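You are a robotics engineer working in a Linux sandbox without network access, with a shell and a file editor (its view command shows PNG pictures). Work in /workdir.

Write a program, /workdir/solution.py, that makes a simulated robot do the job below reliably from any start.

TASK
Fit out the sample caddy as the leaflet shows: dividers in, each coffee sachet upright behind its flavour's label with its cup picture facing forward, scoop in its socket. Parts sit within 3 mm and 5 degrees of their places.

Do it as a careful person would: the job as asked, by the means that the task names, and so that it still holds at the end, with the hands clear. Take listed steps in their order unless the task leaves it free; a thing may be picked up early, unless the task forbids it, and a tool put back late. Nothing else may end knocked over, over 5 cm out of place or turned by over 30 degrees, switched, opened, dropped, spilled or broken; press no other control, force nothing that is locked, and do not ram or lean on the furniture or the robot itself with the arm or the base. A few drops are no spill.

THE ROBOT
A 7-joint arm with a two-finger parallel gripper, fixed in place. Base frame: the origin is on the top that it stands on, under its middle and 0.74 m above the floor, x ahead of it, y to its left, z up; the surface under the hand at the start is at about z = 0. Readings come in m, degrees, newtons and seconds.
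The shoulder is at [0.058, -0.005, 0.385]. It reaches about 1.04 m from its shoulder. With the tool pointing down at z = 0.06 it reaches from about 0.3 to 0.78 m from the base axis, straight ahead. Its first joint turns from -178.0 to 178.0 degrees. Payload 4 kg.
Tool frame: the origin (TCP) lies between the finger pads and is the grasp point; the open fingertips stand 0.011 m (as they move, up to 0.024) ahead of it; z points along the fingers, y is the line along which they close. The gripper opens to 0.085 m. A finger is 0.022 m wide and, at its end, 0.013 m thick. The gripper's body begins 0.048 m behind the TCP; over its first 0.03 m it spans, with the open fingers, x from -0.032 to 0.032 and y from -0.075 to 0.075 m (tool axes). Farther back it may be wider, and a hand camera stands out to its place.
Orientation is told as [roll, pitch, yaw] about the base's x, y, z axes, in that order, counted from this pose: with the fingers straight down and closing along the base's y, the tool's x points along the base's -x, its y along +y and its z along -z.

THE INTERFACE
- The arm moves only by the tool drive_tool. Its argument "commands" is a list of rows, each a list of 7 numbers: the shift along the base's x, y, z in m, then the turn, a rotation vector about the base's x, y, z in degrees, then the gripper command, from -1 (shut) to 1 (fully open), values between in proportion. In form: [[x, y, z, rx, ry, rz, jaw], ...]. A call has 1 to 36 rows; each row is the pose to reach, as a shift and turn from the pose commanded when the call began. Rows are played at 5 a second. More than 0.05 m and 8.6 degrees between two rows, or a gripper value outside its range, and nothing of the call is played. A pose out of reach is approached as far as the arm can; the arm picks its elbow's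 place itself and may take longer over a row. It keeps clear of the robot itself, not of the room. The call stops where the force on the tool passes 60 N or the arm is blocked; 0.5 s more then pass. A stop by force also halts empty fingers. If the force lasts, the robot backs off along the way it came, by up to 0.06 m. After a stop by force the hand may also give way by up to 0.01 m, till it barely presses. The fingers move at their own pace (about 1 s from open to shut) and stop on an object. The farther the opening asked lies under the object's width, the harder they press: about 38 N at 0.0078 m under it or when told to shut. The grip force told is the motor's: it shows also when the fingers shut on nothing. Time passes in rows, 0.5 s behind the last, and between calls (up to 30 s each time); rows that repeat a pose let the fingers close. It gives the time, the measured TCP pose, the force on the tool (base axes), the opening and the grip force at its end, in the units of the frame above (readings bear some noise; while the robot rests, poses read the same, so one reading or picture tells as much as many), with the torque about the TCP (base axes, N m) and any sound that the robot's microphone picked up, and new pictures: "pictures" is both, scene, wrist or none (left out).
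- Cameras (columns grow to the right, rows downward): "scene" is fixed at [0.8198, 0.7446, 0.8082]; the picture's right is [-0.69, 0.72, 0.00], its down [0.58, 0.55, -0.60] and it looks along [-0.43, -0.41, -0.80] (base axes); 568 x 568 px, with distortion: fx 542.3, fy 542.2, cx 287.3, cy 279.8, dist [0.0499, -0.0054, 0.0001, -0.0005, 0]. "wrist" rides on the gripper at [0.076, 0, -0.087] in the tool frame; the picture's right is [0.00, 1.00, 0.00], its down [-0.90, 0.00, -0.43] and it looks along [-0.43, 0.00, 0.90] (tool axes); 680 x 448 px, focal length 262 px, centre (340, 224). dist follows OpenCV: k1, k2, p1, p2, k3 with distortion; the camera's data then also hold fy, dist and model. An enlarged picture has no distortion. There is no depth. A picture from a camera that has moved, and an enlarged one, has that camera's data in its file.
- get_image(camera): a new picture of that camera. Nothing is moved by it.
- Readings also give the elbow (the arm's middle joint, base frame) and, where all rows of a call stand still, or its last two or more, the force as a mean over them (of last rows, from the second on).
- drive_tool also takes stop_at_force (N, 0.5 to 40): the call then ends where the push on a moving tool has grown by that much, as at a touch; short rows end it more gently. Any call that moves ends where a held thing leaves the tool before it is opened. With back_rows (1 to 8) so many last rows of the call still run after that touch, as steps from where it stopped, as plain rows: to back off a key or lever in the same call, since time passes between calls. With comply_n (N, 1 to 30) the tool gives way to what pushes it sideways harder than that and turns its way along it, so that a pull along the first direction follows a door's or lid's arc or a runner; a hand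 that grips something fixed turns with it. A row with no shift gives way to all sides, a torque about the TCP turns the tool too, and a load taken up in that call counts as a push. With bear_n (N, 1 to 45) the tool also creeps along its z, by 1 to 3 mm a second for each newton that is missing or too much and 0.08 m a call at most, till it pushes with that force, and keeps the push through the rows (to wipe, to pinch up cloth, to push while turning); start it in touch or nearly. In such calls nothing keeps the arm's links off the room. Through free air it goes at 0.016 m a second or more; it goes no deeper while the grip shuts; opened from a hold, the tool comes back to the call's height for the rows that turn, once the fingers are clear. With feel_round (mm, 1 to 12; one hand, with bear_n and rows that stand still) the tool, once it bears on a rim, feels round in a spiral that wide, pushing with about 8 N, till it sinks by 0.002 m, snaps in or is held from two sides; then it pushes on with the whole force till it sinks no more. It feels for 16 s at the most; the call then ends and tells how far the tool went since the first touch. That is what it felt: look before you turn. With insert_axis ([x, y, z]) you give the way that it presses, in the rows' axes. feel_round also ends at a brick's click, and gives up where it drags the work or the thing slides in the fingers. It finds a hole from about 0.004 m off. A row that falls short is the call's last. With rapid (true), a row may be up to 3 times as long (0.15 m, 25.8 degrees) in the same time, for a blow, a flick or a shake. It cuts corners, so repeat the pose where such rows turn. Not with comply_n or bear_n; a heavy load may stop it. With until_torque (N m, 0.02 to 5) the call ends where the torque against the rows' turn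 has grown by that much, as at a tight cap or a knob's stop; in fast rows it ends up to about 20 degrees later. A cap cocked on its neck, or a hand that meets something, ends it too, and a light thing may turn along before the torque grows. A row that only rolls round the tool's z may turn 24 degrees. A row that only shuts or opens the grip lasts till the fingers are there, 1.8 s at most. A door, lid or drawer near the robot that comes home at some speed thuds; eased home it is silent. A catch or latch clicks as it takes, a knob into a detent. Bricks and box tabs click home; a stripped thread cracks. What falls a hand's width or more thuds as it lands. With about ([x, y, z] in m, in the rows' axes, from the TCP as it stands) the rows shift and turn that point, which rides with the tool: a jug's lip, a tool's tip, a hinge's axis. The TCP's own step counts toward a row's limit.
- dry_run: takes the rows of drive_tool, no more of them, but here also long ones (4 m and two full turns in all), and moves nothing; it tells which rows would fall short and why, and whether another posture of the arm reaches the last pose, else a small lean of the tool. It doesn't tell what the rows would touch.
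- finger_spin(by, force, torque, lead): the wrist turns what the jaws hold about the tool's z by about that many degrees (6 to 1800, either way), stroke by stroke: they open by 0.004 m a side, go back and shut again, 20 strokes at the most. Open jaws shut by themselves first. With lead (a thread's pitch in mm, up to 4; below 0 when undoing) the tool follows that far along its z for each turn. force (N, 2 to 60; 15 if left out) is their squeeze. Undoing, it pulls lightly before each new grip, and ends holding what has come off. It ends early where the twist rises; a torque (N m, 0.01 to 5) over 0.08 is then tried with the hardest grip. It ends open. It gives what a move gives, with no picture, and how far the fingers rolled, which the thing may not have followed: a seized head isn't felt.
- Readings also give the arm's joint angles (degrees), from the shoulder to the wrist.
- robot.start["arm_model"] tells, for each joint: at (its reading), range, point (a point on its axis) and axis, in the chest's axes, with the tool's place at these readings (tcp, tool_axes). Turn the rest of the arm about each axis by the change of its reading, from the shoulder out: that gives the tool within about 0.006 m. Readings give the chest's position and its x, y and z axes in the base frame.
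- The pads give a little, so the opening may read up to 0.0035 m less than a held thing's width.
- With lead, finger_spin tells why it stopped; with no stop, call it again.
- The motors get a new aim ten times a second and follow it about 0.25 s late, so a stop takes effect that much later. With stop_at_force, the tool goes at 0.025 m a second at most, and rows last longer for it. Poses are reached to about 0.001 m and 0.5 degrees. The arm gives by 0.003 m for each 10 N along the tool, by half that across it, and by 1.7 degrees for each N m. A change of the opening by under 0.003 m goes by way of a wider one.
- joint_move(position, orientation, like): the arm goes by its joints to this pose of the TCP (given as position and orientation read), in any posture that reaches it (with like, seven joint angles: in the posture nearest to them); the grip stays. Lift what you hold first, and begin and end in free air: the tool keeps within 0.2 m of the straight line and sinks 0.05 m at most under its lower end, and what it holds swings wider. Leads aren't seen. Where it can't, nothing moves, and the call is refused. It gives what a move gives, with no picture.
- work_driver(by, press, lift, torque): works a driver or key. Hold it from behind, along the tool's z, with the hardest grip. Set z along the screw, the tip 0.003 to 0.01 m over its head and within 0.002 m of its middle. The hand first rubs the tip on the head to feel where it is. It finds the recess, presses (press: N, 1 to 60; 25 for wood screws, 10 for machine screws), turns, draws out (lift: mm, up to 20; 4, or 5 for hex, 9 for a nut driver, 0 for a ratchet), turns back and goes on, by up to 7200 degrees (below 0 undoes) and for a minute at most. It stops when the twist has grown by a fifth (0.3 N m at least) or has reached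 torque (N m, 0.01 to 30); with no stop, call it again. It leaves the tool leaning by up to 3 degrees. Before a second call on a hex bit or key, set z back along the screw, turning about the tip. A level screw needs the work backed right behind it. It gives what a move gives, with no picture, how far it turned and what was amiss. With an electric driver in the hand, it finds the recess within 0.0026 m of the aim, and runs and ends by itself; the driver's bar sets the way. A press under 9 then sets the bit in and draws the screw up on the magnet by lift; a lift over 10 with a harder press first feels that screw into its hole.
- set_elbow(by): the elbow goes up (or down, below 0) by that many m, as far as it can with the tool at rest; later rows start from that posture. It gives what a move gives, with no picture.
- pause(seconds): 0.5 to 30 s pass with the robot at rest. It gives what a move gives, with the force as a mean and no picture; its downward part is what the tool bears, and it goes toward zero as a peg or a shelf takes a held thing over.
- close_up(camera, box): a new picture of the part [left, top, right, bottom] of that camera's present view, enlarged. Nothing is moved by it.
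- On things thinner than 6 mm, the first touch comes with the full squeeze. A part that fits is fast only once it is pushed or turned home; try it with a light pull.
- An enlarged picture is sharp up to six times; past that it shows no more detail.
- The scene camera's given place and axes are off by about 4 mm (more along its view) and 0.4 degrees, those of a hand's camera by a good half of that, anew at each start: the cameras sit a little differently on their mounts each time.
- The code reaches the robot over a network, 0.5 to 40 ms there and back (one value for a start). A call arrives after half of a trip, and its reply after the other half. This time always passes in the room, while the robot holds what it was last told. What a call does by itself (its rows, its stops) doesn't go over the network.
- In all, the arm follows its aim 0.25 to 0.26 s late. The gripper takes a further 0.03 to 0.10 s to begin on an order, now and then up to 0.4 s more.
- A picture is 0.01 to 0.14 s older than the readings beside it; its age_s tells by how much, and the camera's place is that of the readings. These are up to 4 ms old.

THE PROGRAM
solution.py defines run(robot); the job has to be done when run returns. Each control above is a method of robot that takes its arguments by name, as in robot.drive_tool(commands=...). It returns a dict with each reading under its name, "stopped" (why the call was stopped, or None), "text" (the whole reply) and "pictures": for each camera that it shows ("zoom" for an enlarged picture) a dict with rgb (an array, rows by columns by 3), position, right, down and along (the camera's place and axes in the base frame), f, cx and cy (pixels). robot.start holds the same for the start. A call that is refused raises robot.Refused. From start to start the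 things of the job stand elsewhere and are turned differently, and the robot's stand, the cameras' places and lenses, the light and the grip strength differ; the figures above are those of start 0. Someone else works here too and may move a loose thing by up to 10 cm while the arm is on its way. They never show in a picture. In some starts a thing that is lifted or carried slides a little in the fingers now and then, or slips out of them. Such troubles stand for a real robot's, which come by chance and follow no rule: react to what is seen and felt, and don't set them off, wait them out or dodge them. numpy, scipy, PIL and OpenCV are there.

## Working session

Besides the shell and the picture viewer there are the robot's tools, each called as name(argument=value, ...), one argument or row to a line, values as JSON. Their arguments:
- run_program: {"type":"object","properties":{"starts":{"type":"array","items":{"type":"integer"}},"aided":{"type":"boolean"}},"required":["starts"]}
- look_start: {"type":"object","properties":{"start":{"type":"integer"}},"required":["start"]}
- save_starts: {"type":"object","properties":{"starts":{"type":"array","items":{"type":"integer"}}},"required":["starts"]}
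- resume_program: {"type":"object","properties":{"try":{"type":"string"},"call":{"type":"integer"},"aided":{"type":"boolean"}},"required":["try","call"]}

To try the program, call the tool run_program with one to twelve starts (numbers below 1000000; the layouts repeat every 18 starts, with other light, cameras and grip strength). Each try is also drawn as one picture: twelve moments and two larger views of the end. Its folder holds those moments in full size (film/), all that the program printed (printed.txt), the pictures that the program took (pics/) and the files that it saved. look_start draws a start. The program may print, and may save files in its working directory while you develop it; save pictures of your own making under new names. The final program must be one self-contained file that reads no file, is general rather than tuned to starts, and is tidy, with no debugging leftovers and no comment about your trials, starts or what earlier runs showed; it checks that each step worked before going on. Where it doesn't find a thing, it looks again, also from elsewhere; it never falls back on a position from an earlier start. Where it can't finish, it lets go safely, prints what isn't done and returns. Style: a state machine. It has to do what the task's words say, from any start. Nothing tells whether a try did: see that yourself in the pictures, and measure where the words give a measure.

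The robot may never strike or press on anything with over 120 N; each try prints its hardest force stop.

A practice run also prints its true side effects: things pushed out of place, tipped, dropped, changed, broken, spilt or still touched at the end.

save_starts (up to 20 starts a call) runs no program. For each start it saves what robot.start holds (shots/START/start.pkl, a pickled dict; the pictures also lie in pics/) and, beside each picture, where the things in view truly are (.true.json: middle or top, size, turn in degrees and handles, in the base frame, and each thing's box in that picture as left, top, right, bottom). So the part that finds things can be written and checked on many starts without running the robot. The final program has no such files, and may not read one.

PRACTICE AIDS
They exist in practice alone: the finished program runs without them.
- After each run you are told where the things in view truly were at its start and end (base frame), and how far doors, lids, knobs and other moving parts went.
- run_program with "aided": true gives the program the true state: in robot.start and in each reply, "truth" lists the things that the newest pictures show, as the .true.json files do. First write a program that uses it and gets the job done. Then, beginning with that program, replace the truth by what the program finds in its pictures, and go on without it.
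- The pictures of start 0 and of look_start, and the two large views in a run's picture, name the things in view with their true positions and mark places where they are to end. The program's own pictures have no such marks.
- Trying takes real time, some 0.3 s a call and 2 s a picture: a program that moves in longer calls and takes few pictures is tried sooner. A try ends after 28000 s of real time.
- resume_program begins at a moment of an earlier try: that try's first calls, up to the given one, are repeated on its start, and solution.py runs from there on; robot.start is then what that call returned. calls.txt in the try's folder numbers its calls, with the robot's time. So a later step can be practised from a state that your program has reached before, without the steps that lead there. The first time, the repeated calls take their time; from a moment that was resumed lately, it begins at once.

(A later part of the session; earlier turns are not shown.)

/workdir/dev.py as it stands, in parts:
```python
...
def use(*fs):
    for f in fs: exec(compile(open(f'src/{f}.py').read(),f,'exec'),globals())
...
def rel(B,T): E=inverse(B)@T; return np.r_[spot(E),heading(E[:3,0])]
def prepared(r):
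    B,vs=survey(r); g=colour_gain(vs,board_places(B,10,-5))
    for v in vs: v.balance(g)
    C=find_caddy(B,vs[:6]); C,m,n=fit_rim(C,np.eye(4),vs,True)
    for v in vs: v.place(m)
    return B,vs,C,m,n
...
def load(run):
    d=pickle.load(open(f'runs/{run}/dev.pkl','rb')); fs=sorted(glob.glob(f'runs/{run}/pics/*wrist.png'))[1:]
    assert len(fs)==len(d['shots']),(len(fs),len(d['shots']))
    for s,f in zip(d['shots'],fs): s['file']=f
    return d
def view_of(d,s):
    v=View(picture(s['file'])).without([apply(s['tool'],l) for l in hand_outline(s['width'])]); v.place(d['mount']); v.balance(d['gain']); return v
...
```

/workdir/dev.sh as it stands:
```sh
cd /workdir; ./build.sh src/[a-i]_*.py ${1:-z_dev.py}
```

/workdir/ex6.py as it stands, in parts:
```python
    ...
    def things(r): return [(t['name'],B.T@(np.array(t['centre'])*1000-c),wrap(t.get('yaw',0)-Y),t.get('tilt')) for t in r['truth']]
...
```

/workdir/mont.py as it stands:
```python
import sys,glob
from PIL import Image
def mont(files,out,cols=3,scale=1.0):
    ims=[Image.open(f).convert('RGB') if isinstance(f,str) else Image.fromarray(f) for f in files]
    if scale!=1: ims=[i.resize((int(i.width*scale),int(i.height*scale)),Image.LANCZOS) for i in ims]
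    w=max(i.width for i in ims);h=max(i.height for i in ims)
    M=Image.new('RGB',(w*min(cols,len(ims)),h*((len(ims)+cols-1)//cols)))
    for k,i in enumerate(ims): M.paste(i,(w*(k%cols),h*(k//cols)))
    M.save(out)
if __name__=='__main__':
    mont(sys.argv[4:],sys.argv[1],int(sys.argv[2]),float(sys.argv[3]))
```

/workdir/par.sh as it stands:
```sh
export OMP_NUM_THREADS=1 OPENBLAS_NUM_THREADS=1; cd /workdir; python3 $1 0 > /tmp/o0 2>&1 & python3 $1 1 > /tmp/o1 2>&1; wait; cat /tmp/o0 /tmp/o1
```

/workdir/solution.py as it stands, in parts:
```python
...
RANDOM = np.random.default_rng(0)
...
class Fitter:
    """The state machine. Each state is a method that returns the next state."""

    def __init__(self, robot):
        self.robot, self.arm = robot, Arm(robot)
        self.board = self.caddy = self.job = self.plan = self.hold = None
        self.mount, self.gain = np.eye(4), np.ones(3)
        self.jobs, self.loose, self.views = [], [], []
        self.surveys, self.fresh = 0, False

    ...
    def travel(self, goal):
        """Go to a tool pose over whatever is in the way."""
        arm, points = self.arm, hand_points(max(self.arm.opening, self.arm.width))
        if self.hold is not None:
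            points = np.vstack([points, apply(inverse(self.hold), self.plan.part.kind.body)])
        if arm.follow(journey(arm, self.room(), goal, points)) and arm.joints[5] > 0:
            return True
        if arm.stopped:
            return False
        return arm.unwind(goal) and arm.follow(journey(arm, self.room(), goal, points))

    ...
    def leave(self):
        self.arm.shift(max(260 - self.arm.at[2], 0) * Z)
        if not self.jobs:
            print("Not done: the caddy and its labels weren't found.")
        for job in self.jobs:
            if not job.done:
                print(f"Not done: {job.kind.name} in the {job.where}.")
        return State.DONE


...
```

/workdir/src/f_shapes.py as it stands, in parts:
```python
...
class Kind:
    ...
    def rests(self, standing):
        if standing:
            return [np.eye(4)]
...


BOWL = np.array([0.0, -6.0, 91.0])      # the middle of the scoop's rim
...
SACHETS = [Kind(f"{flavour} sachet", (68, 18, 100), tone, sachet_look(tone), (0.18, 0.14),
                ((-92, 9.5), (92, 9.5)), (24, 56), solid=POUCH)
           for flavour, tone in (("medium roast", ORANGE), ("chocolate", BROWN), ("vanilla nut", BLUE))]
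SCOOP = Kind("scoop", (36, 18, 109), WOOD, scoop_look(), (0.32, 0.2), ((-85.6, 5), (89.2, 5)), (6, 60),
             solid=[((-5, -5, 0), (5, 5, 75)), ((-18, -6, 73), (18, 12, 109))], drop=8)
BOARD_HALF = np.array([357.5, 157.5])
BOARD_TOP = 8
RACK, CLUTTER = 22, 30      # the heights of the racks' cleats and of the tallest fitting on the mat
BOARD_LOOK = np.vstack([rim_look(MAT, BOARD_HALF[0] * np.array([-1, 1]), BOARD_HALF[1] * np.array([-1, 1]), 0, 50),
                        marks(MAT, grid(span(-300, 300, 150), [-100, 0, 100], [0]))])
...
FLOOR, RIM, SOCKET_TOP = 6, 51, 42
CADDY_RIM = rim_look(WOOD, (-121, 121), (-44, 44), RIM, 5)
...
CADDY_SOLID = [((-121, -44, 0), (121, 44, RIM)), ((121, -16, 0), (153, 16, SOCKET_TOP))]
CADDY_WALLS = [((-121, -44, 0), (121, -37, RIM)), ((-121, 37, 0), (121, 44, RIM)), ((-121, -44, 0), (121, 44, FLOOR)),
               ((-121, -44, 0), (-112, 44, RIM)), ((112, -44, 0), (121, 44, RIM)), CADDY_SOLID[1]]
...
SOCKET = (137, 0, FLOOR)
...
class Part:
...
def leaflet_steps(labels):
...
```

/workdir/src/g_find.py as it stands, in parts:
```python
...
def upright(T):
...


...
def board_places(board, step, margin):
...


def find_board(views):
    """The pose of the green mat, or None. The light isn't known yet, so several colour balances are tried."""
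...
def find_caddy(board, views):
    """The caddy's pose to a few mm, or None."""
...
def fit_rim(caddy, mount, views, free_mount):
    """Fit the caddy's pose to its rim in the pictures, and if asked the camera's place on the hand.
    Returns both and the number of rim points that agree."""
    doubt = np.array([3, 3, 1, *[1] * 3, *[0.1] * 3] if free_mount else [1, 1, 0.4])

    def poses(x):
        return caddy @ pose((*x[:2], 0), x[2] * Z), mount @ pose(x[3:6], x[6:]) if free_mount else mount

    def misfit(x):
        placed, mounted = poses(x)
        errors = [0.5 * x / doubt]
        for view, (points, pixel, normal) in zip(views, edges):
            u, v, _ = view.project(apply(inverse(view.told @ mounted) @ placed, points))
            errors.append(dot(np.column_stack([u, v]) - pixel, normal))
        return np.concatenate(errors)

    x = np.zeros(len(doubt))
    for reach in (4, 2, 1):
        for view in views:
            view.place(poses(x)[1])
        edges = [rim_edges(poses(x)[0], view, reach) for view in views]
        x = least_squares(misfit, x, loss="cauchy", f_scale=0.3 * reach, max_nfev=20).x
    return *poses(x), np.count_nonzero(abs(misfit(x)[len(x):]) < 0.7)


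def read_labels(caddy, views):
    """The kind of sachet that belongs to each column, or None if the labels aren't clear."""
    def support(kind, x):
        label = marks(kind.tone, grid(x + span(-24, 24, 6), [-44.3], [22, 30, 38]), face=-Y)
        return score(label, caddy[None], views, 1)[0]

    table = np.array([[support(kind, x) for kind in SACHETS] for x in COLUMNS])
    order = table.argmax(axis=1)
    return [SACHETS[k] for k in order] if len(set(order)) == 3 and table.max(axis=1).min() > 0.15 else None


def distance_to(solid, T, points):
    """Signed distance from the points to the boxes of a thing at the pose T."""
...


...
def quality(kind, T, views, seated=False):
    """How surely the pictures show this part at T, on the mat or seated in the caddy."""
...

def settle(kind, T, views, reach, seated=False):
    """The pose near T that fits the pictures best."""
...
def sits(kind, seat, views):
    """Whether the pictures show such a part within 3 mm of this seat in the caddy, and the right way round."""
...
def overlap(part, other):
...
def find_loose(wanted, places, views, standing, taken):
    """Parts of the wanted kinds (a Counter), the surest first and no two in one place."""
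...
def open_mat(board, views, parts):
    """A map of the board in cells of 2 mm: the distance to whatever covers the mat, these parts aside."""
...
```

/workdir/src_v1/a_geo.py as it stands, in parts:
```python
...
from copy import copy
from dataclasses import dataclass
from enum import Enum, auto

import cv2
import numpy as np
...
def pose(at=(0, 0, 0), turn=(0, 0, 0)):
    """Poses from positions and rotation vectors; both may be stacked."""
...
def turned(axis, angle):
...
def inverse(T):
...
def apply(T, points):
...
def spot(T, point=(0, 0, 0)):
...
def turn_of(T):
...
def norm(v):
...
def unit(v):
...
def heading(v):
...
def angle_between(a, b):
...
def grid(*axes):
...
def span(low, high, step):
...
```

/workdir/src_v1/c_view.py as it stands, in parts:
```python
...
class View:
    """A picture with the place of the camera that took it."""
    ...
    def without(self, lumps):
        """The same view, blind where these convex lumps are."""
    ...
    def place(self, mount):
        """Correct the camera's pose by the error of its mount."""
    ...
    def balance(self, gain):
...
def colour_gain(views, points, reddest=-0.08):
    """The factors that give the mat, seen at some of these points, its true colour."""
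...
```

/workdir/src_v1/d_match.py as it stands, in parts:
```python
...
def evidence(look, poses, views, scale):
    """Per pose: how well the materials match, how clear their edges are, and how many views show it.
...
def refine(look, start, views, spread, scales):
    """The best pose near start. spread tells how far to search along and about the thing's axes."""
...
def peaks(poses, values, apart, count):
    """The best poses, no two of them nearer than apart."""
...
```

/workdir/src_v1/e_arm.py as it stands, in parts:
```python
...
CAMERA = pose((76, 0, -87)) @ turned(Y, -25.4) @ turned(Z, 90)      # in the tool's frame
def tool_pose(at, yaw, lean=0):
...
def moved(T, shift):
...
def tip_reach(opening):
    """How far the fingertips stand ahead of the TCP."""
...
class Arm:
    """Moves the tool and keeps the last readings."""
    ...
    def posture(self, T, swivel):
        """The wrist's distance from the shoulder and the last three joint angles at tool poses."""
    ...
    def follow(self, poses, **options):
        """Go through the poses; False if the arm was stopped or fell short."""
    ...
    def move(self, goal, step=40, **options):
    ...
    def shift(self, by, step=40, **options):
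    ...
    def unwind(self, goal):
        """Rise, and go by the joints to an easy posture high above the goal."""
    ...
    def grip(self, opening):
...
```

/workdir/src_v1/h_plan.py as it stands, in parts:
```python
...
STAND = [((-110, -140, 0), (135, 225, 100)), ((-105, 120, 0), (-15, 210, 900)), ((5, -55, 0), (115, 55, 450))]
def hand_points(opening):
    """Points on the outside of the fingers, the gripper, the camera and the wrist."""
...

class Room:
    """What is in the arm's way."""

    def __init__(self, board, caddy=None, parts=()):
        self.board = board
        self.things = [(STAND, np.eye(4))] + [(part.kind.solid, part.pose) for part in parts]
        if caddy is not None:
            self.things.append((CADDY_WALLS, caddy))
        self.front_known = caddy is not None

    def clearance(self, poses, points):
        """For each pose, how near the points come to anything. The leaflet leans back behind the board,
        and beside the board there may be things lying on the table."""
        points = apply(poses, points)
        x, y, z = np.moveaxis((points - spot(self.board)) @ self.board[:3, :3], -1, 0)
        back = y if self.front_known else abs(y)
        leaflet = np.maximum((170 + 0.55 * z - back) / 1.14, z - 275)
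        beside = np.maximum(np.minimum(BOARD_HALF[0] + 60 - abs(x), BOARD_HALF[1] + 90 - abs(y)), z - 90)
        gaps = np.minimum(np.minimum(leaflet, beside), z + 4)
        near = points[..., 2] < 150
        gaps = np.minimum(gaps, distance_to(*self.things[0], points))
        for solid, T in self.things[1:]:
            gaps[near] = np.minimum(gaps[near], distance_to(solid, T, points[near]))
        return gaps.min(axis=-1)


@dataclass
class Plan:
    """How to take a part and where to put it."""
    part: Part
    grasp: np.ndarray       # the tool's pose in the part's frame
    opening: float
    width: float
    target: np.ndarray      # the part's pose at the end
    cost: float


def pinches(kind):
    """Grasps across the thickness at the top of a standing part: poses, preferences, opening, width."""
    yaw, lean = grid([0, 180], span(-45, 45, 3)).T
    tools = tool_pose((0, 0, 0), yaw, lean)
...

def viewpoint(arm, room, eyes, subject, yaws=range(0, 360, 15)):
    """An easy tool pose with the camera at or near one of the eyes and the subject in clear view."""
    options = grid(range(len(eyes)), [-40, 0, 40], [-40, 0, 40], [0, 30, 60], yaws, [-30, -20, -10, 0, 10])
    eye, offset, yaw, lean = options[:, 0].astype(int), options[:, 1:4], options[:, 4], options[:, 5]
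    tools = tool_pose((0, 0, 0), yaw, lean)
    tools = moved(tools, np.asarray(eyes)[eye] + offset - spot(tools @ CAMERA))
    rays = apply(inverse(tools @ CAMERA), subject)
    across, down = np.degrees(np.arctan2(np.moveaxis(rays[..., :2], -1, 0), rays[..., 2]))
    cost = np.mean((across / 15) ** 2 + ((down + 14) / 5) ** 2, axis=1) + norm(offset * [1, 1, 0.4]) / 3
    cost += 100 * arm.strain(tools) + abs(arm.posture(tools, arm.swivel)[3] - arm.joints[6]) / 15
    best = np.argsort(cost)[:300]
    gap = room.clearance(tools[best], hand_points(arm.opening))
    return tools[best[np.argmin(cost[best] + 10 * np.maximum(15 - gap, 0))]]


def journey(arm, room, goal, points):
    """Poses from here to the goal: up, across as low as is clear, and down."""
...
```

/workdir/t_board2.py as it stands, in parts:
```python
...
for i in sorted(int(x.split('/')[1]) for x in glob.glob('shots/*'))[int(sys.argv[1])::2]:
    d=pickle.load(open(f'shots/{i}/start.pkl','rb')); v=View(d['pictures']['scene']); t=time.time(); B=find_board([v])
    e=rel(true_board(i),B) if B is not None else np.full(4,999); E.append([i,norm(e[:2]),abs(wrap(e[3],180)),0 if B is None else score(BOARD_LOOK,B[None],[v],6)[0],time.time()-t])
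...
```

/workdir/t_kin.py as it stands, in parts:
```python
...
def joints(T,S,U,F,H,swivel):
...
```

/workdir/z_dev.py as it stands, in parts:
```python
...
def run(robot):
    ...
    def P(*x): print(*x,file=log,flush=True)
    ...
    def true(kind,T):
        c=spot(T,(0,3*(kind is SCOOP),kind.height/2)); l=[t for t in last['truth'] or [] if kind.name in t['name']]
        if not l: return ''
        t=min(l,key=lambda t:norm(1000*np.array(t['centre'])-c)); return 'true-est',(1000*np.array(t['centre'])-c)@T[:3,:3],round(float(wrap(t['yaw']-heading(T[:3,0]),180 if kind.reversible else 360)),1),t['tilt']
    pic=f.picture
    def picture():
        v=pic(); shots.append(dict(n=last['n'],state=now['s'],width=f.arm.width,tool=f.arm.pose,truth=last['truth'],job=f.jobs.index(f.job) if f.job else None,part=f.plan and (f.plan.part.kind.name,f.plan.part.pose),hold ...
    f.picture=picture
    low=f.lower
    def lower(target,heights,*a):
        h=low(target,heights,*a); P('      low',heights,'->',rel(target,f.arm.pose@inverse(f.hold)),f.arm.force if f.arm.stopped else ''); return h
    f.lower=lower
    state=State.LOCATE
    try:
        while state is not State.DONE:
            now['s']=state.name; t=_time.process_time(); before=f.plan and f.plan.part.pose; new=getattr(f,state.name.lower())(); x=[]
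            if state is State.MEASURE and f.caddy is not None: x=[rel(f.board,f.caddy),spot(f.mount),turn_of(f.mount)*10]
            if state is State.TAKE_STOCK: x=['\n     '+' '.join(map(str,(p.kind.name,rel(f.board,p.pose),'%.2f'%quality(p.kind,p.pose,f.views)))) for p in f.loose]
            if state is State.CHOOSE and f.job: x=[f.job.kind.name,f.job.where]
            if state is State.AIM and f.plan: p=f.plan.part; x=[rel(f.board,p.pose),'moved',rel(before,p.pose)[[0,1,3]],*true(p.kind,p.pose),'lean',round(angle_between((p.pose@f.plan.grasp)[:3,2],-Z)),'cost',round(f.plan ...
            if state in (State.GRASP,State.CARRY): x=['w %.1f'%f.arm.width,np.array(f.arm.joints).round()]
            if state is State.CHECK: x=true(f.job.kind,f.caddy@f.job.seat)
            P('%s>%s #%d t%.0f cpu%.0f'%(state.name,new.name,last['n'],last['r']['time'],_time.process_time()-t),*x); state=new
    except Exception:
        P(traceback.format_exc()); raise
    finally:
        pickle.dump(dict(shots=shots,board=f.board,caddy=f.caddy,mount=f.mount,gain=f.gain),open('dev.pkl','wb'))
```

```bash
cd /workdir && python3 - <<'E'
p='src/h_plan.py'; s=open(p).read()
a=s.index('class Room'); b=s.index('def viewpoint')
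s=s[:a]+'''class Room:
    """What is in the arm's way."""

    def __init__(self, board, mat=None, caddy=None, parts=()):
        self.board, self.mat = board, mat
        self.things = [(part.kind.solid, part.pose) for part in parts]
        if caddy is not None:
            self.things.append((CADDY_WALLS, caddy))
        self.front_known = caddy is not None

    def clearance(self, poses, points):
        """For each pose, how near the points come to anything. The leaflet leans back behind the board,
        and beside the board there may be things lying on the table."""
        points = apply(poses, points)
        x, y, z = np.moveaxis((points - spot(self.board)) @ self.board[:3, :3], -1, 0)
        back = y if self.front_known else abs(y)
        leaflet = np.maximum((170 + 0.55 * z - back) / 1.14, z - 275)
        beside = np.maximum(np.minimum(BOARD_HALF[0] + 60 - abs(x), BOARD_HALF[1] + 90 - abs(y)), z - 90)
        gaps = np.min([leaflet, beside, z + 4, distance_to(STAND, np.eye(4), points)], axis=0)
        if self.mat is not None:
            cell = [np.int32(w / 2 + size / 2).clip(0, size - 1) for w, size in zip((x, y), self.mat.shape)]
            gaps = np.minimum(gaps, np.maximum(self.mat[cell[0], cell[1]], z - CLUTTER))
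        for solid, T in self.things:
            near = (z < 150) & (norm(points - spot(T)) < 25 + norm(np.array(solid)).max())
            gaps[near] = np.minimum(gaps[near], distance_to(solid, T, points[near]))
        return gaps.min(axis=-1)

    def clearings(self, arm):
        """The middles of the widest stretches of bare mat within easy reach."""
        places = board_places(self.board, 10, -40)
        x, y = np.int32((apply(inverse(self.board), places)[:, :2] + BOARD_HALF) / 2).T
        width = np.min([self.mat[x, y], *(distance_to(*thing, places + 9 * Z) for thing in self.things)], axis=0)
        return peaks(pose(places), np.minimum(width, 70) - abs(norm(places - arm.shoulder) - 640) / 8, 70, 4)


@dataclass
class Grasps:
    """Ways to grip a part."""
    tools: np.ndarray       # the tool's poses in the part's frame
    costs: np.ndarray
    opening: float
    width: float


@dataclass
class Plan:
    """How to take a part and where to put it."""
    part: Part
    grasp: np.ndarray
    opening: float
    width: float
    target: np.ndarray      # the part's pose at the end
    cost: float
    final: bool = False     # whether the target is its seat


def pinches(kind):
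    """Grasps across the thickness, at the top of a standing part."""
    yaw, lean = grid([0, 180], span(-45, 45, 3)).T
    tools = tool_pose((0, 0, 0), yaw, lean)
    ahead, slant = tools[:, :3, 2], np.radians(abs(lean))[:, None]
    if kind is SCOOP:
        return Grasps(moved(tools, BOWL + 9 * Y - 8 * ahead), abs(lean) / 2, 36, 18)
    # A sachet is held by its flat seal only: the wedge below it would squeeze out.
    bite = (9.5 - 11 * np.sin(slant)) / np.cos(slant) if kind in SACHETS else 10
    tools = moved(tools, (kind.height - 8) * Z + (bite - tip_reach(0)) * ahead)
    return Grasps(tools, abs(lean) / 2, 24, min(kind.size[1], 4))


def spans(part):
    """Grasps across the width of a lying part, with the fingertips well down beside it."""
    kind, up = part.kind, np.sign(part.pose[2, 1])
    opening, width = (22, 10) if kind is SCOOP else (85, kind.length)
    height, yaw, lean = grid(span(*kind.waist, 3 if kind is SCOOP else 10), [-90, 90], span(-60, 60, 7.5)).T
    tools = turned(X, -90 * up) @ tool_pose((0, 0, 0), yaw, lean)
    touch = np.column_stack([11 * np.clip(lean / 30, -1, 1), 0 * lean, np.full(len(lean), tip_reach(width))])
    tools = pose(np.outer(height, Z)) @ tools @ pose(-touch)
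    lowest = (up * apply(tools, grid([-11, 11], [0], [tip_reach(width)]))[..., 1]).min(axis=1)
    depth = np.minimum(apply(part.pose, np.outer(height, Z))[:, 2] - BOARD_TOP, 9)
    tools = moved(tools, np.outer(-up * (lowest + depth), Y))
    gap = distance_to(kind.solid, np.eye(4), apply(tools, hand_points(width + 2))).min(axis=1)
    free = (gap > 0) & (width < opening)
    return Grasps(tools[free], abs(lean[free]) / 4 + abs(height[free] - kind.height / 2) / 8, opening, width)


def hardship(arm, room, tools, opening):
    """The cost of working at these tool poses: infinite where the arm can't, or where it would touch."""
    strain = np.max([arm.strain(T) for T in (tools, moved(tools, 70 * Z), tools @ pose(-35 * Z))], axis=0)
    cost = np.full(strain.shape, np.inf)
    able = (strain < 1) & (tools[..., 2, 2] < -0.45)
    if able.any():
        gap = np.min([room.clearance(tools[able] @ pose(-back * Z), hand_points(opening)) for back in (0, 18)], axis=0)
        cost[able] = np.where(gap > 0, 60 * strain[able] + 5 * np.maximum(4 - gap, 0), np.inf)
    return cost


def plans(arm, room, part, grasps, targets):
    """The best way to bring the part to each target that allows one, the cheapest first."""
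    if not len(grasps.tools) or not len(targets):
        return []
    cost = grasps.costs + hardship(arm, room, part.pose @ grasps.tools, grasps.opening)
    tools, cost = grasps.tools[np.isfinite(cost)], cost[np.isfinite(cost)]
    if not len(tools):
        return []
    puts = targets[:, None] @ tools
    rolls = [arm.posture(T, 0)[3] for T in (part.pose @ tools, puts)]
    drop = part.kind.drop * upright(targets[0])
    cost = cost + hardship(arm, room, moved(puts, drop * Z), min(grasps.width + 10, 85))
    cost += (abs(rolls[0] - arm.joints[6]) + abs(rolls[1] - rolls[0])) / 40
    found = [Plan(part, tools[costs.argmin()], grasps.opening, grasps.width, target, costs.min())
             for target, costs in zip(targets, cost) if costs.min() < np.inf]
    return sorted(found, key=lambda plan: plan.cost)


'''+s[b:]
s=s.replace('''"""An easy tool pose with the camera at or near one of the eyes and the subject in clear view."""''','''"""An easy tool pose with the camera at or near one of the eyes, the first if it can be,
    and the subject in clear view."""''')
s=s.replace("cost += 100 * arm.strain(tools) +","cost += 12 * eye + 100 * arm.strain(tools) +")
open(p,'w').write(s)
E
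cat > src/i_task.py <<'E'
# ---------------------------------------------------------------------------- the job

class State(Enum):
    LOCATE = auto()         # find the board
    SURVEY = auto()         # look over the whole board
    MEASURE = auto()        # measure the caddy and read its labels
    TAKE_STOCK = auto()     # find the parts that aren't in yet
    CHOOSE = auto()         # pick the next step and a part for it
    AIM = auto()            # look at that part closely
    GRASP = auto()
    CARRY = auto()
    INSERT = auto()
    RELEASE = auto()
    PRESS = auto()          # press a divider home
    CHECK = auto()          # see that the part sits where it should
    PUT_BACK = auto()
    LEAVE = auto()
    DONE = auto()


SURVEY_EYES = ((-320, 70), (-320, -110), (-130, -140), (130, -140), (320, -110), (320, 70), (130, 120), (-130, 120))
NUDGES = ((0, 0), (0, 0), (1.6, 0), (-1.6, 0), (0, 1.3), (0, -1.3), (1.5, 1.5), (-1.5, -1.5), (-1.5, 1.5), (1.5, -1.5),
          (4, 0), (-4, 0), (0, 3), (0, -3))
MAX_SURVEYS, MAX_TRIES = 16, 12


class Fitter:
    """The state machine. Each state is a method that returns the next state."""

    def __init__(self, robot):
        self.robot, self.arm = robot, Arm(robot)
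        self.board = self.mat = self.caddy = self.job = self.plan = None
        self.hold = None            # the tool's pose in the frame of the held part
        self.mount, self.gain = np.eye(4), np.ones(3)
        self.jobs, self.loose, self.racks, self.views = [], [], [], []
        self.surveys = 0

    def run(self):
        state = State.LOCATE
        while state is not State.DONE:
            try:
                state = getattr(self, state.name.lower())()
            except self.robot.Refused:
                state = State.DONE if state is State.LEAVE else State.LEAVE
        if not self.jobs:
            print("Not done: the caddy and its labels weren't found.")
        for job in self.jobs:
            if not job.done:
                print(f"Not done: {job.kind.name} in the {job.where}.")

    # ---- helpers

    def seated(self):
        return [Part(job.kind, self.caddy @ job.seat) for job in self.jobs if job.done]

    def room(self, without=None):
        parts = [part for part in self.loose + self.seated() if part is not without]
        return Room(self.board, self.mat, self.caddy, parts)

    def in_caddy(self, T):
        return distance_to(CADDY_SOLID, self.caddy, spot(T)) < 0

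    def holding(self):
        return self.hold is not None and self.arm.width > 0.3 * self.plan.width

    def travel(self, goal):
        """Go to a tool pose over whatever is in the way."""
        arm, points = self.arm, hand_points(max(self.arm.opening, self.arm.width))
        if self.hold is not None:
            points = np.vstack([points, apply(inverse(self.hold), self.plan.part.kind.body)])
        if arm.follow(journey(arm, self.room(), goal, points)) and arm.joints[5] > 0:
            return True
        if arm.stopped:
            return False
        return arm.unwind(goal) and arm.follow(journey(arm, self.room(), goal, points))

    def picture(self):
        view = self.arm.picture()
        view.place(self.mount)
        view.balance(self.gain)
        return view

    def look(self, eyes, subject, **options):
        self.travel(viewpoint(self.arm, self.room(), eyes, subject, **options))
        return self.picture()

    def look_at(self, kind, T, sides):
        """A picture from a little in front of a part (-1) or behind it (1)."""
        top = apply(T, grid([-kind.length / 2, kind.length / 2], [0], [kind.height]))
        subject = top if upright(T) else np.vstack([top, top - kind.height * T[:3, 2]])
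        height = 115 + max(kind.length, 70) / 2
        aside = unit(np.cross(Z, T[:3, 0] + 1e-6 * X))
        return self.look([subject.mean(axis=0) + height * (Z + 0.3 * side * aside) for side in sides], subject)

    def rim_views(self, views, parts=()):
        """The views without the parts that may hide the caddy's rim."""
        lumps = [lump for part in [*self.seated(), *parts] if part.kind.height > RIM + 10 for lump in part.lumps()]
        return [view.without(lump + 0.1 * (lump - lump.mean(axis=0)) for lump in lumps) for view in views]

    def caddy_in(self, view, parts=()):
        """The caddy's pose as this picture has it: the arm's readings drift a little from place to place."""
        caddy, _, agreeing = fit_rim(self.caddy, self.mount, self.rim_views([view], parts), False)
        return caddy if agreeing > 25 and norm(spot(caddy) - spot(self.caddy)) < 5 else self.caddy

    def back_off(self, by=35):
        self.arm.move(self.arm.pose @ pose(-by * Z), 15)

    def let_go(self):
        """Open the fingers a little and draw them back."""
        self.hold = None
        self.arm.grip(min(max(self.arm.opening, self.arm.width + 10), 85))
        self.back_off(40)

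    # ---- finding

    def locate(self):
        views = [View(self.robot.start["pictures"]["scene"])]
        for bearing in (45, 0, 90, -45, None):
            self.board = find_board(views)
            if self.board is not None or bearing is None:
                break
            self.arm.shift((380 - self.arm.at[2]) * Z)
            self.arm.move(tool_pose(spot(turned(Z, bearing), (480, 0, 380)), bearing, -20))
            views += [View(self.robot.get_image(camera="scene")["pictures"]["scene"]), self.picture()]
        return State.LEAVE if self.board is None else State.SURVEY

    def survey(self):
        self.surveys += 1
        if self.surveys > MAX_SURVEYS:
            return State.LEAVE
        self.arm.shift(max(200 - self.arm.at[2], 0) * Z)
        self.arm.opening = 85
        stops = np.array(SURVEY_EYES) * (1, 0.9, 0.8)[(self.surveys - 1) % 3]
        first = norm(apply(self.board, np.column_stack([stops, np.full(len(stops), 300)])) - self.arm.at).argmin()
        self.views = [self.look([spot(self.board, (x, y, 335))], [spot(self.board, (0.85 * x, 0.25 * y, 60))])
                      for x, y in np.roll(stops, -first, axis=0)]
        return State.MEASURE

    def measure(self):
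        self.gain = colour_gain(self.views, board_places(self.board, 10, -20))
        for view in self.views:
            view.balance(self.gain)
        self.board = refine(BOARD_LOOK, self.board, self.views, (10, 10, 0, 0, 0, 1), (12, 6, 3))
        caddy = find_caddy(self.board, self.views)
        if caddy is None:
            board = None if self.jobs else find_board(self.views)
            self.board = self.board if board is None else board
            return State.SURVEY
        if not self.jobs:
            self.board = self.board @ turned(Z, 180 * (self.board[:3, 1] @ caddy[:3, 1] < 0))
        self.caddy, yaw = caddy, heading(caddy[:3, 0])
        rim = apply(caddy, grid([-100, 100], [0], [RIM]))
        self.views += [self.look([spot(caddy, eye)], rim, yaws=yaw + np.array(turns)) for eye, turns in (
            ((-20, 0, 270), [0]), ((0, -130, 255), [-90, 90]), ((20, 0, 270), [180]))]
        self.caddy, self.mount, agreeing = fit_rim(caddy, self.mount, self.rim_views(self.views), not self.jobs)
        for view in self.views:
            view.place(self.mount)
        if not self.jobs:
            labels = read_labels(self.caddy, self.views[-2:-1])
            if labels is None or agreeing < 150:
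                return State.SURVEY
            self.jobs = leaflet_steps(labels)
        return State.TAKE_STOCK

    def take_stock(self):
        wanted = Counter(job.kind for job in self.jobs if not job.done)
        self.loose = []
        for standing, margin in ((True, 0), (False, 30)):
            taken = [(CADDY_SOLID, self.caddy)] + [(part.kind.solid, part.pose) for part in self.loose]
            missing = wanted - Counter(part.kind for part in self.loose)
            self.loose += find_loose(missing, board_places(self.board, 3, margin), self.views, standing, taken)
        self.mat = open_mat(self.board, self.views, self.loose)
        return State.CHOOSE

    # ---- planning

    def stands(self, part, room):
        """Where a part can be stood for a new grip."""
        if part.kind is SCOOP:
            return self.caddy @ pose(SOCKET) @ turned(Z, np.arange(0, 360, 15))
        if part.kind.reversible:
            vacant = [rack.pose @ turned(Z, turn) for rack in self.racks for turn in (0, 180) if rack.kind is part.kind
                      and not any(overlap(rack, other) for other in self.loose if other is not part)]
            return np.reshape(vacant, (-1, 4, 4))
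        return self.spread(part.kind, np.eye(4), room)

    def spread(self, kind, rest, room):
        """Poses all round for a part that rests like this in the clearings of the mat."""
        rest = moved(rest, spot(rest, kind.height / 2 * Z) * [-1, -1, 0])
        poses = (room.clearings(self.arm)[:, None] @ turned(Z, np.arange(0, 360, 30)) @ rest).reshape(-1, 4, 4)
        return poses[room.clearance(moved(poses, 10 * Z), kind.body) > 8] if len(poses) else poses

    def way(self, part, room, detours):
        """The first move of the best way to the present job's seat, or None. On a detour a part is
        stood up for a new grip, or first laid where there is space for that."""
        kind, standing = part.kind, upright(part.pose)
        grasps = pinches(kind) if standing else spans(part)
        if standing:
            seats = self.caddy @ self.job.seat @ turned(Z, [0, 180] if kind.reversible else [0])
            for plan in plans(self.arm, room, part, grasps, seats):
                return replace(plan, final=True)
        for stand in (True, False)[:min(detours, 2 - standing)]:
            if stand:
                targets = self.stands(part, room)
            else:
                targets = self.spread(kind, max(kind.rests(False), key=lambda T: T[2] @ part.pose[2]), room)
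            ways = (replace(plan, cost=plan.cost + onward.cost + 100)
                    for plan in plans(self.arm, room, part, grasps, targets)
                    if (onward := self.way(Part(kind, plan.target), room, 1 - stand)))
            if best := min(islice(ways, 8), key=lambda plan: plan.cost, default=None):
                return best
        return None

    def choose(self):
        self.job = next((job for job in self.jobs if not job.done and job.tries < MAX_TRIES), None)
        if self.job is None:
            return State.LEAVE
        parts = [part for part in self.loose if part.kind is self.job.kind]
        for detours in (0, 2):
            ways = [plan for part in parts if (plan := self.way(part, self.room(part), detours))]
            if ways:
                self.plan = min(ways, key=lambda plan: plan.cost)
                self.job.tries += 1
                return State.AIM
        self.job.tries += 4
        return State.SURVEY

    def aim(self):
        part = self.plan.part
        self.arm.opening = self.plan.opening
        views = []
        for sides in ((-1, 1), (1, -1)):
            views.append(self.look_at(part.kind, part.pose, sides))
            found = settle(part.kind, part.pose, views, 2)
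            if quality(part.kind, found, views) > 0.4:
                part.pose = found
                self.plan = self.way(part, self.room(part), 2)
                return State.GRASP if self.plan else State.CHOOSE
        return State.SURVEY

    # ---- handling

    def grasp(self):
        arm, plan = self.arm, self.plan
        tool = plan.part.pose @ plan.grasp
        arm.opening = plan.opening
        if not self.travel(tool @ pose(-35 * Z)):
            return State.SURVEY
        for back, step in ((8, 10), (0, 3)):
            if not arm.move(tool @ pose(-back * Z), step, stop_at_force=3):
                break
        if norm(arm.at - spot(tool)) > 5:
            self.back_off()
            return State.SURVEY
        error = inverse(tool) @ arm.pose
        arm.grip(0)
        if not max(0.3 * plan.width, plan.width - 5) < arm.width < plan.width + 4:
            arm.opening = plan.opening
            self.let_go()
            return State.SURVEY
        self.hold = plan.grasp @ pose(spot(error) * [1, 0, 1], turn_of(error) * Y)
        self.loose.remove(plan.part)
        if upright(plan.part.pose) and not self.in_caddy(plan.part.pose):
            self.racks.append(plan.part)
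        return State.CARRY

    def mouth(self):
        """How high the held part's foot is above its target when it enters the caddy or a rack."""
        if not self.in_caddy(self.plan.target):
            return RACK
        return (SOCKET_TOP if self.job.kind is SCOOP else RIM) - FLOOR

    def carry(self):
        self.arm.shift(40 * Z, 20)
        above = moved(self.plan.target, (self.mouth() + 40) * Z) @ self.hold
        arrived = self.holding() and self.travel(above)
        if not self.holding():
            self.let_go()
            return State.SURVEY
        return State.INSERT if arrived else State.PUT_BACK

    def height(self):
        """How high the held part is above its target."""
        return (self.arm.pose @ inverse(self.hold))[2, 3] - self.plan.target[2, 3]

    def lower(self, target, *legs):
        """Lower the held part in legs of (height, step), each aimed anew. False if it touches on the way."""
        return all(self.arm.move(moved(target, height * Z) @ self.hold, step, stop_at_force=3) for height, step in legs)

    def insert(self):
        target, mouth = self.plan.target, self.mouth()
        self.lower(target, (mouth + 27, 8))
        if self.in_caddy(target):
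            view = self.picture()
            if caddy_gone(self.caddy, self.rim_views([view])):
                return State.PUT_BACK
            target = self.caddy_in(view) @ inverse(self.caddy) @ target
        for nudge in NUDGES:
            self.lower(target @ pose((*nudge, 0)), (mouth + 18, 8), (mouth - 8, 2), (12, 8), (-4, 3))
            if not self.holding():
                self.let_go()
                return State.CHECK if self.plan.final else State.SURVEY
            if self.height() < mouth - 14:
                return State.RELEASE
            self.arm.shift(max(mouth + 22 - self.height(), 5) * Z, 8)
        return State.PUT_BACK

    def release(self):
        plan, proud = self.plan, self.height() > 3
        self.let_go()
        if plan.final:
            return State.PRESS if proud and plan.part.kind.reversible else State.CHECK
        self.loose.append(Part(plan.part.kind, plan.target))
        return State.SURVEY if plan.target is plan.part.pose else State.CHOOSE

    def press(self):
        """Press with the shut fingertips, which also tells whether the divider is home. If not, take it out."""
        arm, kind, seat = self.arm, self.job.kind, self.plan.target
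        arm.grip(0)
        tool = seat @ self.plan.grasp
        tool = moved(tool, (spot(seat)[2] + kind.height - apply(tool, hand_points(0))[:, 2].min()) * Z)
        arm.move(moved(tool, -4 * Z), 5, stop_at_force=6)
        proud = arm.at[2] - tool[2, 3]
        arm.shift(25 * Z, 15)
        if proud > 4:
            part = Part(kind, moved(seat, proud * Z))
            for self.plan in plans(arm, self.room(), part, pinches(kind), self.stands(part, self.room())):
                self.loose.append(part)
                return State.GRASP
        return State.CHECK

    def check(self):
        job, seat = self.job, self.caddy @ self.job.seat
        self.arm.opening = 24
        for side in (-1, -1.6, 1):
            view = self.look_at(job.kind, seat, [side])
            if sits(job.kind, self.caddy_in(view, [Part(job.kind, seat)]) @ job.seat, [view]):
                job.done = True
                return State.CHOOSE
        return State.SURVEY

    def put_back(self):
        """Bring the held part back to where it came from; if that fails too, set it down where it is."""
        plan = self.plan
        if plan.target is not plan.part.pose:
            plan.target, plan.final = plan.part.pose, False
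            return State.CARRY
        self.set_down()
        return State.SURVEY

    def set_down(self):
        self.arm.shift((BOARD_TOP - self.arm.at[2]) * Z, 8, stop_at_force=3)
        self.let_go()

    def leave(self):
        if self.holding():
            self.set_down()
        self.arm.shift(max(260 - self.arm.at[2], 0) * Z)
        return State.DONE


def run(robot):
    Fitter(robot).run()
E
python3 - <<'E'
p='/workdir/src/a_geo.py'; s=open(p).read()
s=s.replace("from dataclasses import dataclass\n","from dataclasses import dataclass, replace\n").replace("from enum import Enum, auto\n","from enum import Enum, auto\nfrom itertools import islice\n")
open(p,'w').write(s)
E
cat > /tmp/t.py <<'E'
exec(open('/workdir/dev.py').read())
jobs=leaflet_steps(SACHETS); R=[]; N=[]
for run in ('014_start2','014_start1','014_start12','014_start14','013_start0'):
    d=load(run); C=d['caddy']
    for s in d['shots']:
        if s['state']=='INSERT':
            v=view_of(d,s).without([l for j,x in zip(jobs,s['done']) if x and j.kind.height>60 for l in Part(j.kind,C@j.seat).lumps()])
            R.append([s['job'],*np.ravel(evidence(CADDY_RIM,C[None],[v],3))])
            a=RANDOM.uniform(0,360,20); P=C@pose(turned(Z,a)[:,:3,0]*RANDOM.uniform(15,100,(20,1))); N+=list(np.array(evidence(CADDY_RIM,P,[v],3)).T)
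R=np.array(R); N=np.array(N); print(R[np.argsort(R[:,1])[:8]].T); print(R[np.argsort(R[:,2])[:8]].T); print(np.percentile(R[:,3],[0,10,50,100])); print(np.percentile(N,[10,50,80,90,97],axis=0).T)
E
python3 /tmp/t.py
```

```text
[[12.   12.   12.   12.   11.    6.   13.   13.  ]
 [ 0.52  0.52  0.61  0.62  0.63  0.66  0.68  0.69]
 [ 0.67  0.68  0.65  0.69  0.78  0.75  0.84  0.51]
 [ 0.25  0.25  0.23  0.27  0.27  0.61  0.22  0.09]]
[[13.   13.    3.    3.   13.    3.   10.    3.  ]
 [ 0.98  0.96  0.77  0.92  0.69  0.79  0.98  0.88]
 [ 0.    0.02  0.36  0.46  0.51  0.57  0.58  0.61]
 [ 0.02  0.01  1.    1.    0.09  1.    0.33  1.  ]]
[0.01 0.24 0.53 1.  ]
[[ 0.01  0.18  0.47  0.63  0.81]
 [-0.14 -0.    0.04  0.13  0.66]
 [ 0.27  0.52  0.67  0.91  1.  ]]
```

```bash
cd /workdir && python3 - <<'E'
p='src/g_find.py'; s=open(p).read()
s=s.replace('''def read_labels(''','''def caddy_gone(caddy, views):
    """Whether the pictures show that the caddy's rim isn't there."""
    _, contrast, shown = np.ravel(evidence(CADDY_RIM, caddy[None], views, 3))
    return shown > 0.15 and contrast < 0.2


def read_labels(''')
open(p,'w').write(s)
s=open('z_dev.py').read()
a=s.index("    low=f.lower"); b=s.index("    state=State.LOCATE")
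s=s[:a]+'''    low=f.lower
    def lower(target,*legs):
        h=low(target,*legs)
        if len(legs)>1: P('      low',rel(f.plan.target,f.arm.pose@inverse(f.hold))[:3],'' if f.holding() else 'LOST')
        return h
    f.lower=lower
'''+s[b:]
s=s.replace("x=[f.job.kind.name,f.job.where]","x=[f.job.kind.name,f.job.where]+([] if not f.plan or f.plan.final else ['detour',rel(f.board,f.plan.target)])")
s=s.replace("x=['\\n     '+' '.join(map(str,(p.kind.name,rel(f.board,p.pose),'%.2f'%quality(p.kind,p.pose,f.views)))) for p in f.loose]","x=['|%s %s %.1f'%(p.kind.name[:3],rel(f.board,p.pose).round().astype(int).tolist(),quality(p.kind,p.pose,f.views)) for p in f.loose]")
s=s.replace("mount=f.mount,","mount=f.mount,mat=f.mat,")
open('z_dev.py','w').write(s)
E
bash dev.sh; cat >> dev.py <<'E'
def fitter(start,B,C,m=None):
    use('i_task'); d=pickle.load(open(f'shots/{start}/start.pkl','rb')); f=Fitter(type('R',(),{'start':d})()); f.board,f.caddy,f.jobs=B,C,leaflet_steps(SACHETS); return f
E
cat > /tmp/t.py <<'E'
exec(open('/workdir/dev.py').read())
i=(5,11)[int(sys.argv[1])]
B,vs,C,m,n=prepared(f'runs/011_start{i}'); B=refine(BOARD_LOOK,B,vs,(10,10,0,0,0,1),(12,6,3))
f=fitter(i,B,C); f.views=vs; t=time.time(); f.take_stock(); print('%.0fs'%(time.time()-t),*['|%s %s %.1f'%(p.kind.name[:3],rel(f.board,p.pose).round().astype(int).tolist(),quality(p.kind,p.pose,f.views)) for p in f.loose])
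Image.fromarray(np.uint8(np.clip(f.mat.T[::-1]*4+40*(f.mat.T[::-1]>0),0,255))).resize((1074,477),0).save(f'/tmp/mat{sys.argv[1]}.png')
for j in f.jobs[:-1]: j.done=True
part=[p for p in f.loose if p.kind is SCOOP][0]; f.loose=[part]; f.job=f.jobs[-1]; print(part.pose[2], [spot(inverse(B)@c) for c in f.room(part).clearings(f.arm)])
for k in range(3):
    t=time.time(); p=f.way(part,f.room(part),2)
    if p is None: print('none',len(spans(part).tools)); break
    print('%.0fs'%(time.time()-t),p.final,rel(B,p.target),'cost',p.cost,'tcp',spot(p.grasp),'dir',p.grasp[:3,2],'strain',f.arm.strain(part.pose@p.grasp),f.arm.strain(p.target@p.grasp)); part=Part(SCOOP,p.target); f.loose=[part]
E
bash par.sh /tmp/t.py; python3 mont.py /tmp/m.png 1 .7 /tmp/mat0.png /tmp/mat1.png
```

```text
1326 /workdir/solution.py
26s |lon [0, 65, 0, 180] 1.0 |lon [0, 115, 0, -180] 1.0 |van [-205, 0, 0, 0] 2.2 |cho [214, 1, 0, -180] 1.7 |van [215, 55, 0, 0] 1.2 |med [215, -55, 0, 0] 1.1 |med [-205, -55, 0, 179] 1.0 |van [215, -110, 0, 0] 1.0 |cho [-205, 55, 0, 0] 1.0 |cho [-205, -110, 0, 0] 0.9 |sho [-305, -70, 0, -90] 1.3 |sho [-305, 70, 0, -90] 1.1 |sco [-222, 97, 0, 1] 0.5
[0. 0. 1. 8.] [array([ 0.  , 48.96,  0.  ]), array([317.5 ,  48.96,   0.  ]), array([-128.98,   29.37,    0.  ]), array([297.66, 117.5 ,   0.  ])]
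0s True [131.99 -74.85   6.     0.06] cost 4.698655233692868 tcp [ 0.  3. 99.] dir [ 0.  0. -1.] strain 0.0 0.0
0s True [131.99 -74.85   6.     0.06] cost 0.19865523369286855 tcp [ 0.  3. 99.] dir [ 0.  0. -1.] strain 0.0 0.0
0s True [131.99 -74.85   6.     0.06] cost 0.19865523369286855 tcp [ 0.  3. 99.] dir [ 0.  0. -1.] strain 0.0 0.0
29s |lon [0, 64, 0, 0] 1.0 |lon [0, 114, 0, 0] 0.9 |van [-206, -1, 0, 0] 2.1 |cho [215, -1, 0, -179] 1.8 |van [215, 53, 0, 1] 1.4 |cho [-207, 54, 0, 0] 1.2 |med [-205, -56, 0, 179] 0.9 |med [214, -56, 0, 1] 0.8 |van [214, -111, 0, 0] 0.7 |med [-206, 109, 0, 0] 0.6 |cho [-205, -110, 0, -2] 0.5 |sho [-306, 69, 0, -90] 1.3 |sho [-306, -70, 0, -90] 1.0 |sco [296, -103, 5, -168] 1.1
[ 0.    1.    0.01 12.98] [array([ 0.  , 48.96,  0.  ]), array([307.58, 117.5 ,   0.  ]), array([148.83, 117.5 ,   0.  ]), array([138.91,  39.17,   0.  ])]
none 596
```

View /tmp/m.png

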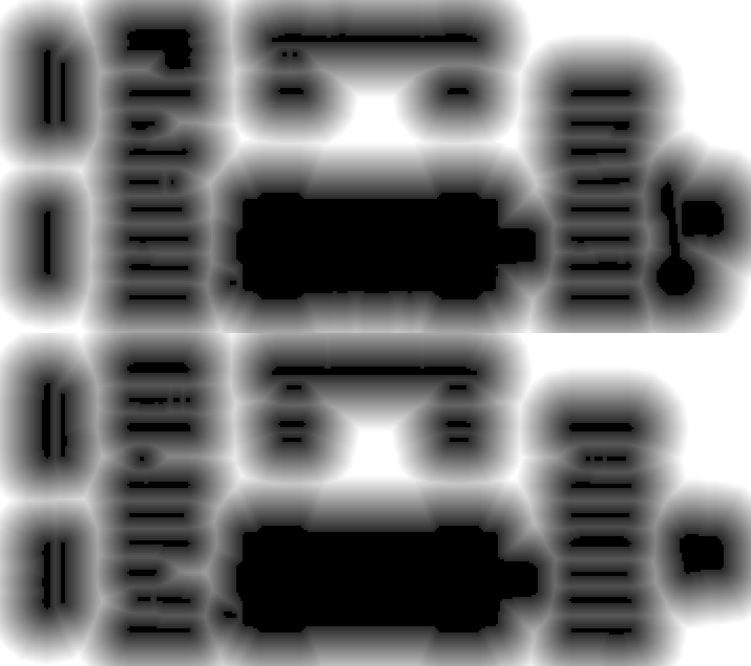

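```bash
cd /workdir && cat > /tmp/t.py <<'E'
exec(open('/workdir/dev.py').read())
import itertools
for i in (11,29,47,5):
  d=pickle.load(open(f'shots/{i}/start.pkl','rb')); arm=Arm(type('R',(),{'start':d})()); print(i,arm.shoulder,arm.upper,arm.fore,arm.hand)
for i,B,S in ((11,pose((360,440,8),90*Z),((409,725),-78)),(5,pose((360,360,8),180*Z),((77,429),-174))):
  d=pickle.load(open(f'shots/{i}/start.pkl','rb')); arm=Arm(type('R',(),{'start':d})())
  R=turned(Z,S[1])@pose(5*Z,89.2*X); c=spot(R,(0,3,54.5)); T=moved(R,[S[0][0]-c[0],S[0][1]-c[1],8]); print(rel(B,T))
  holder=[((295,-65,0),(325,-35,30))]+[((190,y-3,0),(240,y+3,20)) for y0 in (55,0,-55,-110) for y in (y0-12.5,y0+12.5)]
  for twist in (0,8,-8):
    T2=T@turned(Y,twist); SCOOP.waist=(2,14); g=spans(Part(SCOOP,T2)); P=T2@g.tools
    gap=np.min([distance_to(holder,B,apply(P@pose(-b*Z),hand_points(20))).min(1) for b in (0,18)],axis=0); reach=arm.posture(P,0)[0]; st=arm.strain(P); ok=np.flatnonzero(gap>1)
    print(' twist',twist,'part gap',distance_to(holder,B,apply(T2,SCOOP.body)).min().round(1))
    for k in ok[np.argsort(reach[ok])][:5]: print('    gap %.1f reach %.0f strain %.2f'%(gap[k],reach[k],st[k]),spot(g.tools[k],(0,0,24)),'lean %.0f'%angle_between(P[k][:3,2],-Z),np.array(arm.posture(P[k],0)).round(),'camz',spot(P[k]@CAMERA)[2].round())
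E
python3 /tmp/t.py
```

```text
11 [ 60.1   0.  384.6] 420.8540602156524 314.40020674293453 309.50008077543373
29 [ 60.    0.2 384.9] 420.7896505381281 314.4152986099754 309.50006462034867
47 [ 60.   -0.2 384.8] 420.8033863932181 314.426239363066 309.50008077543373
5 [ 60.1   0.  384.9] 420.876478316382 314.4370684254641 309.50008077543373
[ 296.32 -102.26    5.   -168.  ]
 twist 0 part gap 2.7
    gap 3.3 reach 745 strain 1.73 [-0.    0.26  4.45] lean 29 [745.  27.  70. 115.] camz 73.0
    gap 3.3 reach 745 strain 1.73 [0.   0.26 4.45] lean 29 [745.  27.  70. -65.] camz 147.0
    gap 4.7 reach 747 strain 1.78 [0.   0.3  1.45] lean 29 [747.  26.  70. -65.] camz 147.0
    gap 4.7 reach 747 strain 1.78 [-0.    0.3   1.45] lean 29 [747.  26.  70. 115.] camz 73.0
    gap 4.7 reach 748 strain 1.83 [ 0.    0.35 -1.55] lean 29 [748.  26.  70. -65.] camz 147.0
 twist 8 part gap 4.0
    gap 1.4 reach 726 strain 1.13 [-0.    0.26  4.45] lean 29 [726.  27.  56. 118.] camz 73.0
    gap 1.4 reach 726 strain 1.13 [0.   0.26 4.45] lean 29 [726.  27.  56. -62.] camz 147.0
    gap 4.2 reach 728 strain 1.19 [-0.    0.3   1.45] lean 29 [728.  26.  57. 119.] camz 73.0
    gap 4.2 reach 728 strain 1.19 [0.   0.3  1.45] lean 29 [728.  26.  57. -61.] camz 147.0
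    gap 4.8 reach 730 strain 1.25 [-0.    0.35 -1.55] lean 29 [730.  26.  58. 120.] camz 73.0
 twist -8 part gap -3.3
    gap 4.7 reach 767 strain 2.40 [-0.    0.26  4.45] lean 29 [767.  28.  74. 107.] camz 73.0
    gap 4.7 reach 767 strain 2.40 [0.   0.26 4.45] lean 29 [767.  28.  74. -73.] camz 147.0
    gap 4.7 reach 768 strain 2.43 [-0.    0.3   1.45] lean 29 [768.  28.  74. 107.] camz 73.0
    gap 4.7 reach 768 strain 2.43 [0.   0.3  1.45] lean 29 [768.  28.  74. -73.] camz 147.0
    gap 4.7 reach 769 strain 2.47 [-0.    0.35 -1.55] lean 29 [769.  28.  74. 107.] camz 73.0
[277.31 -14.85   5.     6.  ]
 twist 0 part gap 7.6
    gap 4.8 reach 206 strain 2.07 [-0.    2.72  9.81] lean 46 [ 206. -163.  101.   20.] camz 39.0
    gap 4.8 reach 206 strain 2.07 [0.   2.72 9.81] lean 46 [ 206. -163.  101. -160.] camz 148.0
    gap 1.8 reach 208 strain 2.07 [-0.    2.67 12.81] lean 46 [ 208. -163.  100.   19.] camz 39.0
    gap 1.8 reach 208 strain 2.07 [ 0.    2.67 12.81] lean 46 [ 208. -163.  100. -161.] camz 148.0
    gap 3.0 reach 212 strain 1.89 [-0.    3.67  8.74] lean 53 [ 212. -155.  115.   29.] camz 22.0
 twist 8 part gap 0.5
    gap 5.2 reach 219 strain 1.85 [-0.    2.72  9.81] lean 46 [ 219. -152.   89.   31.] camz 39.0
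    gap 5.2 reach 219 strain 1.85 [0.   2.72 9.81] lean 46 [ 219. -152.   89. -149.] camz 148.0
    gap 4.3 reach 221 strain 1.86 [-0.    2.67 12.81] lean 46 [ 221. -152.   89.   30.] camz 39.0
    gap 4.3 reach 221 strain 1.86 [ 0.    2.67 12.81] lean 46 [ 221. -152.   89. -150.] camz 148.0
    gap 1.7 reach 222 strain 1.87 [-0.    2.63 15.81] lean 46 [ 222. -153.   88.   29.] camz 39.0
 twist -8 part gap 13.4
    gap 2.7 reach 200 strain 2.34 [-0.    2.72  9.81] lean 46 [ 200. -177.  106.    3.] camz 39.0
    gap 2.7 reach 200 strain 2.34 [0.   2.72 9.81] lean 46 [ 200. -177.  106. -177.] camz 148.0
    gap 1.4 reach 202 strain 2.34 [ 0.    2.67 12.81] lean 46 [ 202. -177.  105. -177.] camz 148.0
    gap 1.4 reach 202 strain 2.34 [-0.    2.67 12.81] lean 46 [ 202. -177.  105.    3.] camz 39.0
    gap 4.7 reach 205 strain 2.30 [-0.    3.67  8.74] lean 53 [ 205. -175.  125.    6.] camz 22.0
```

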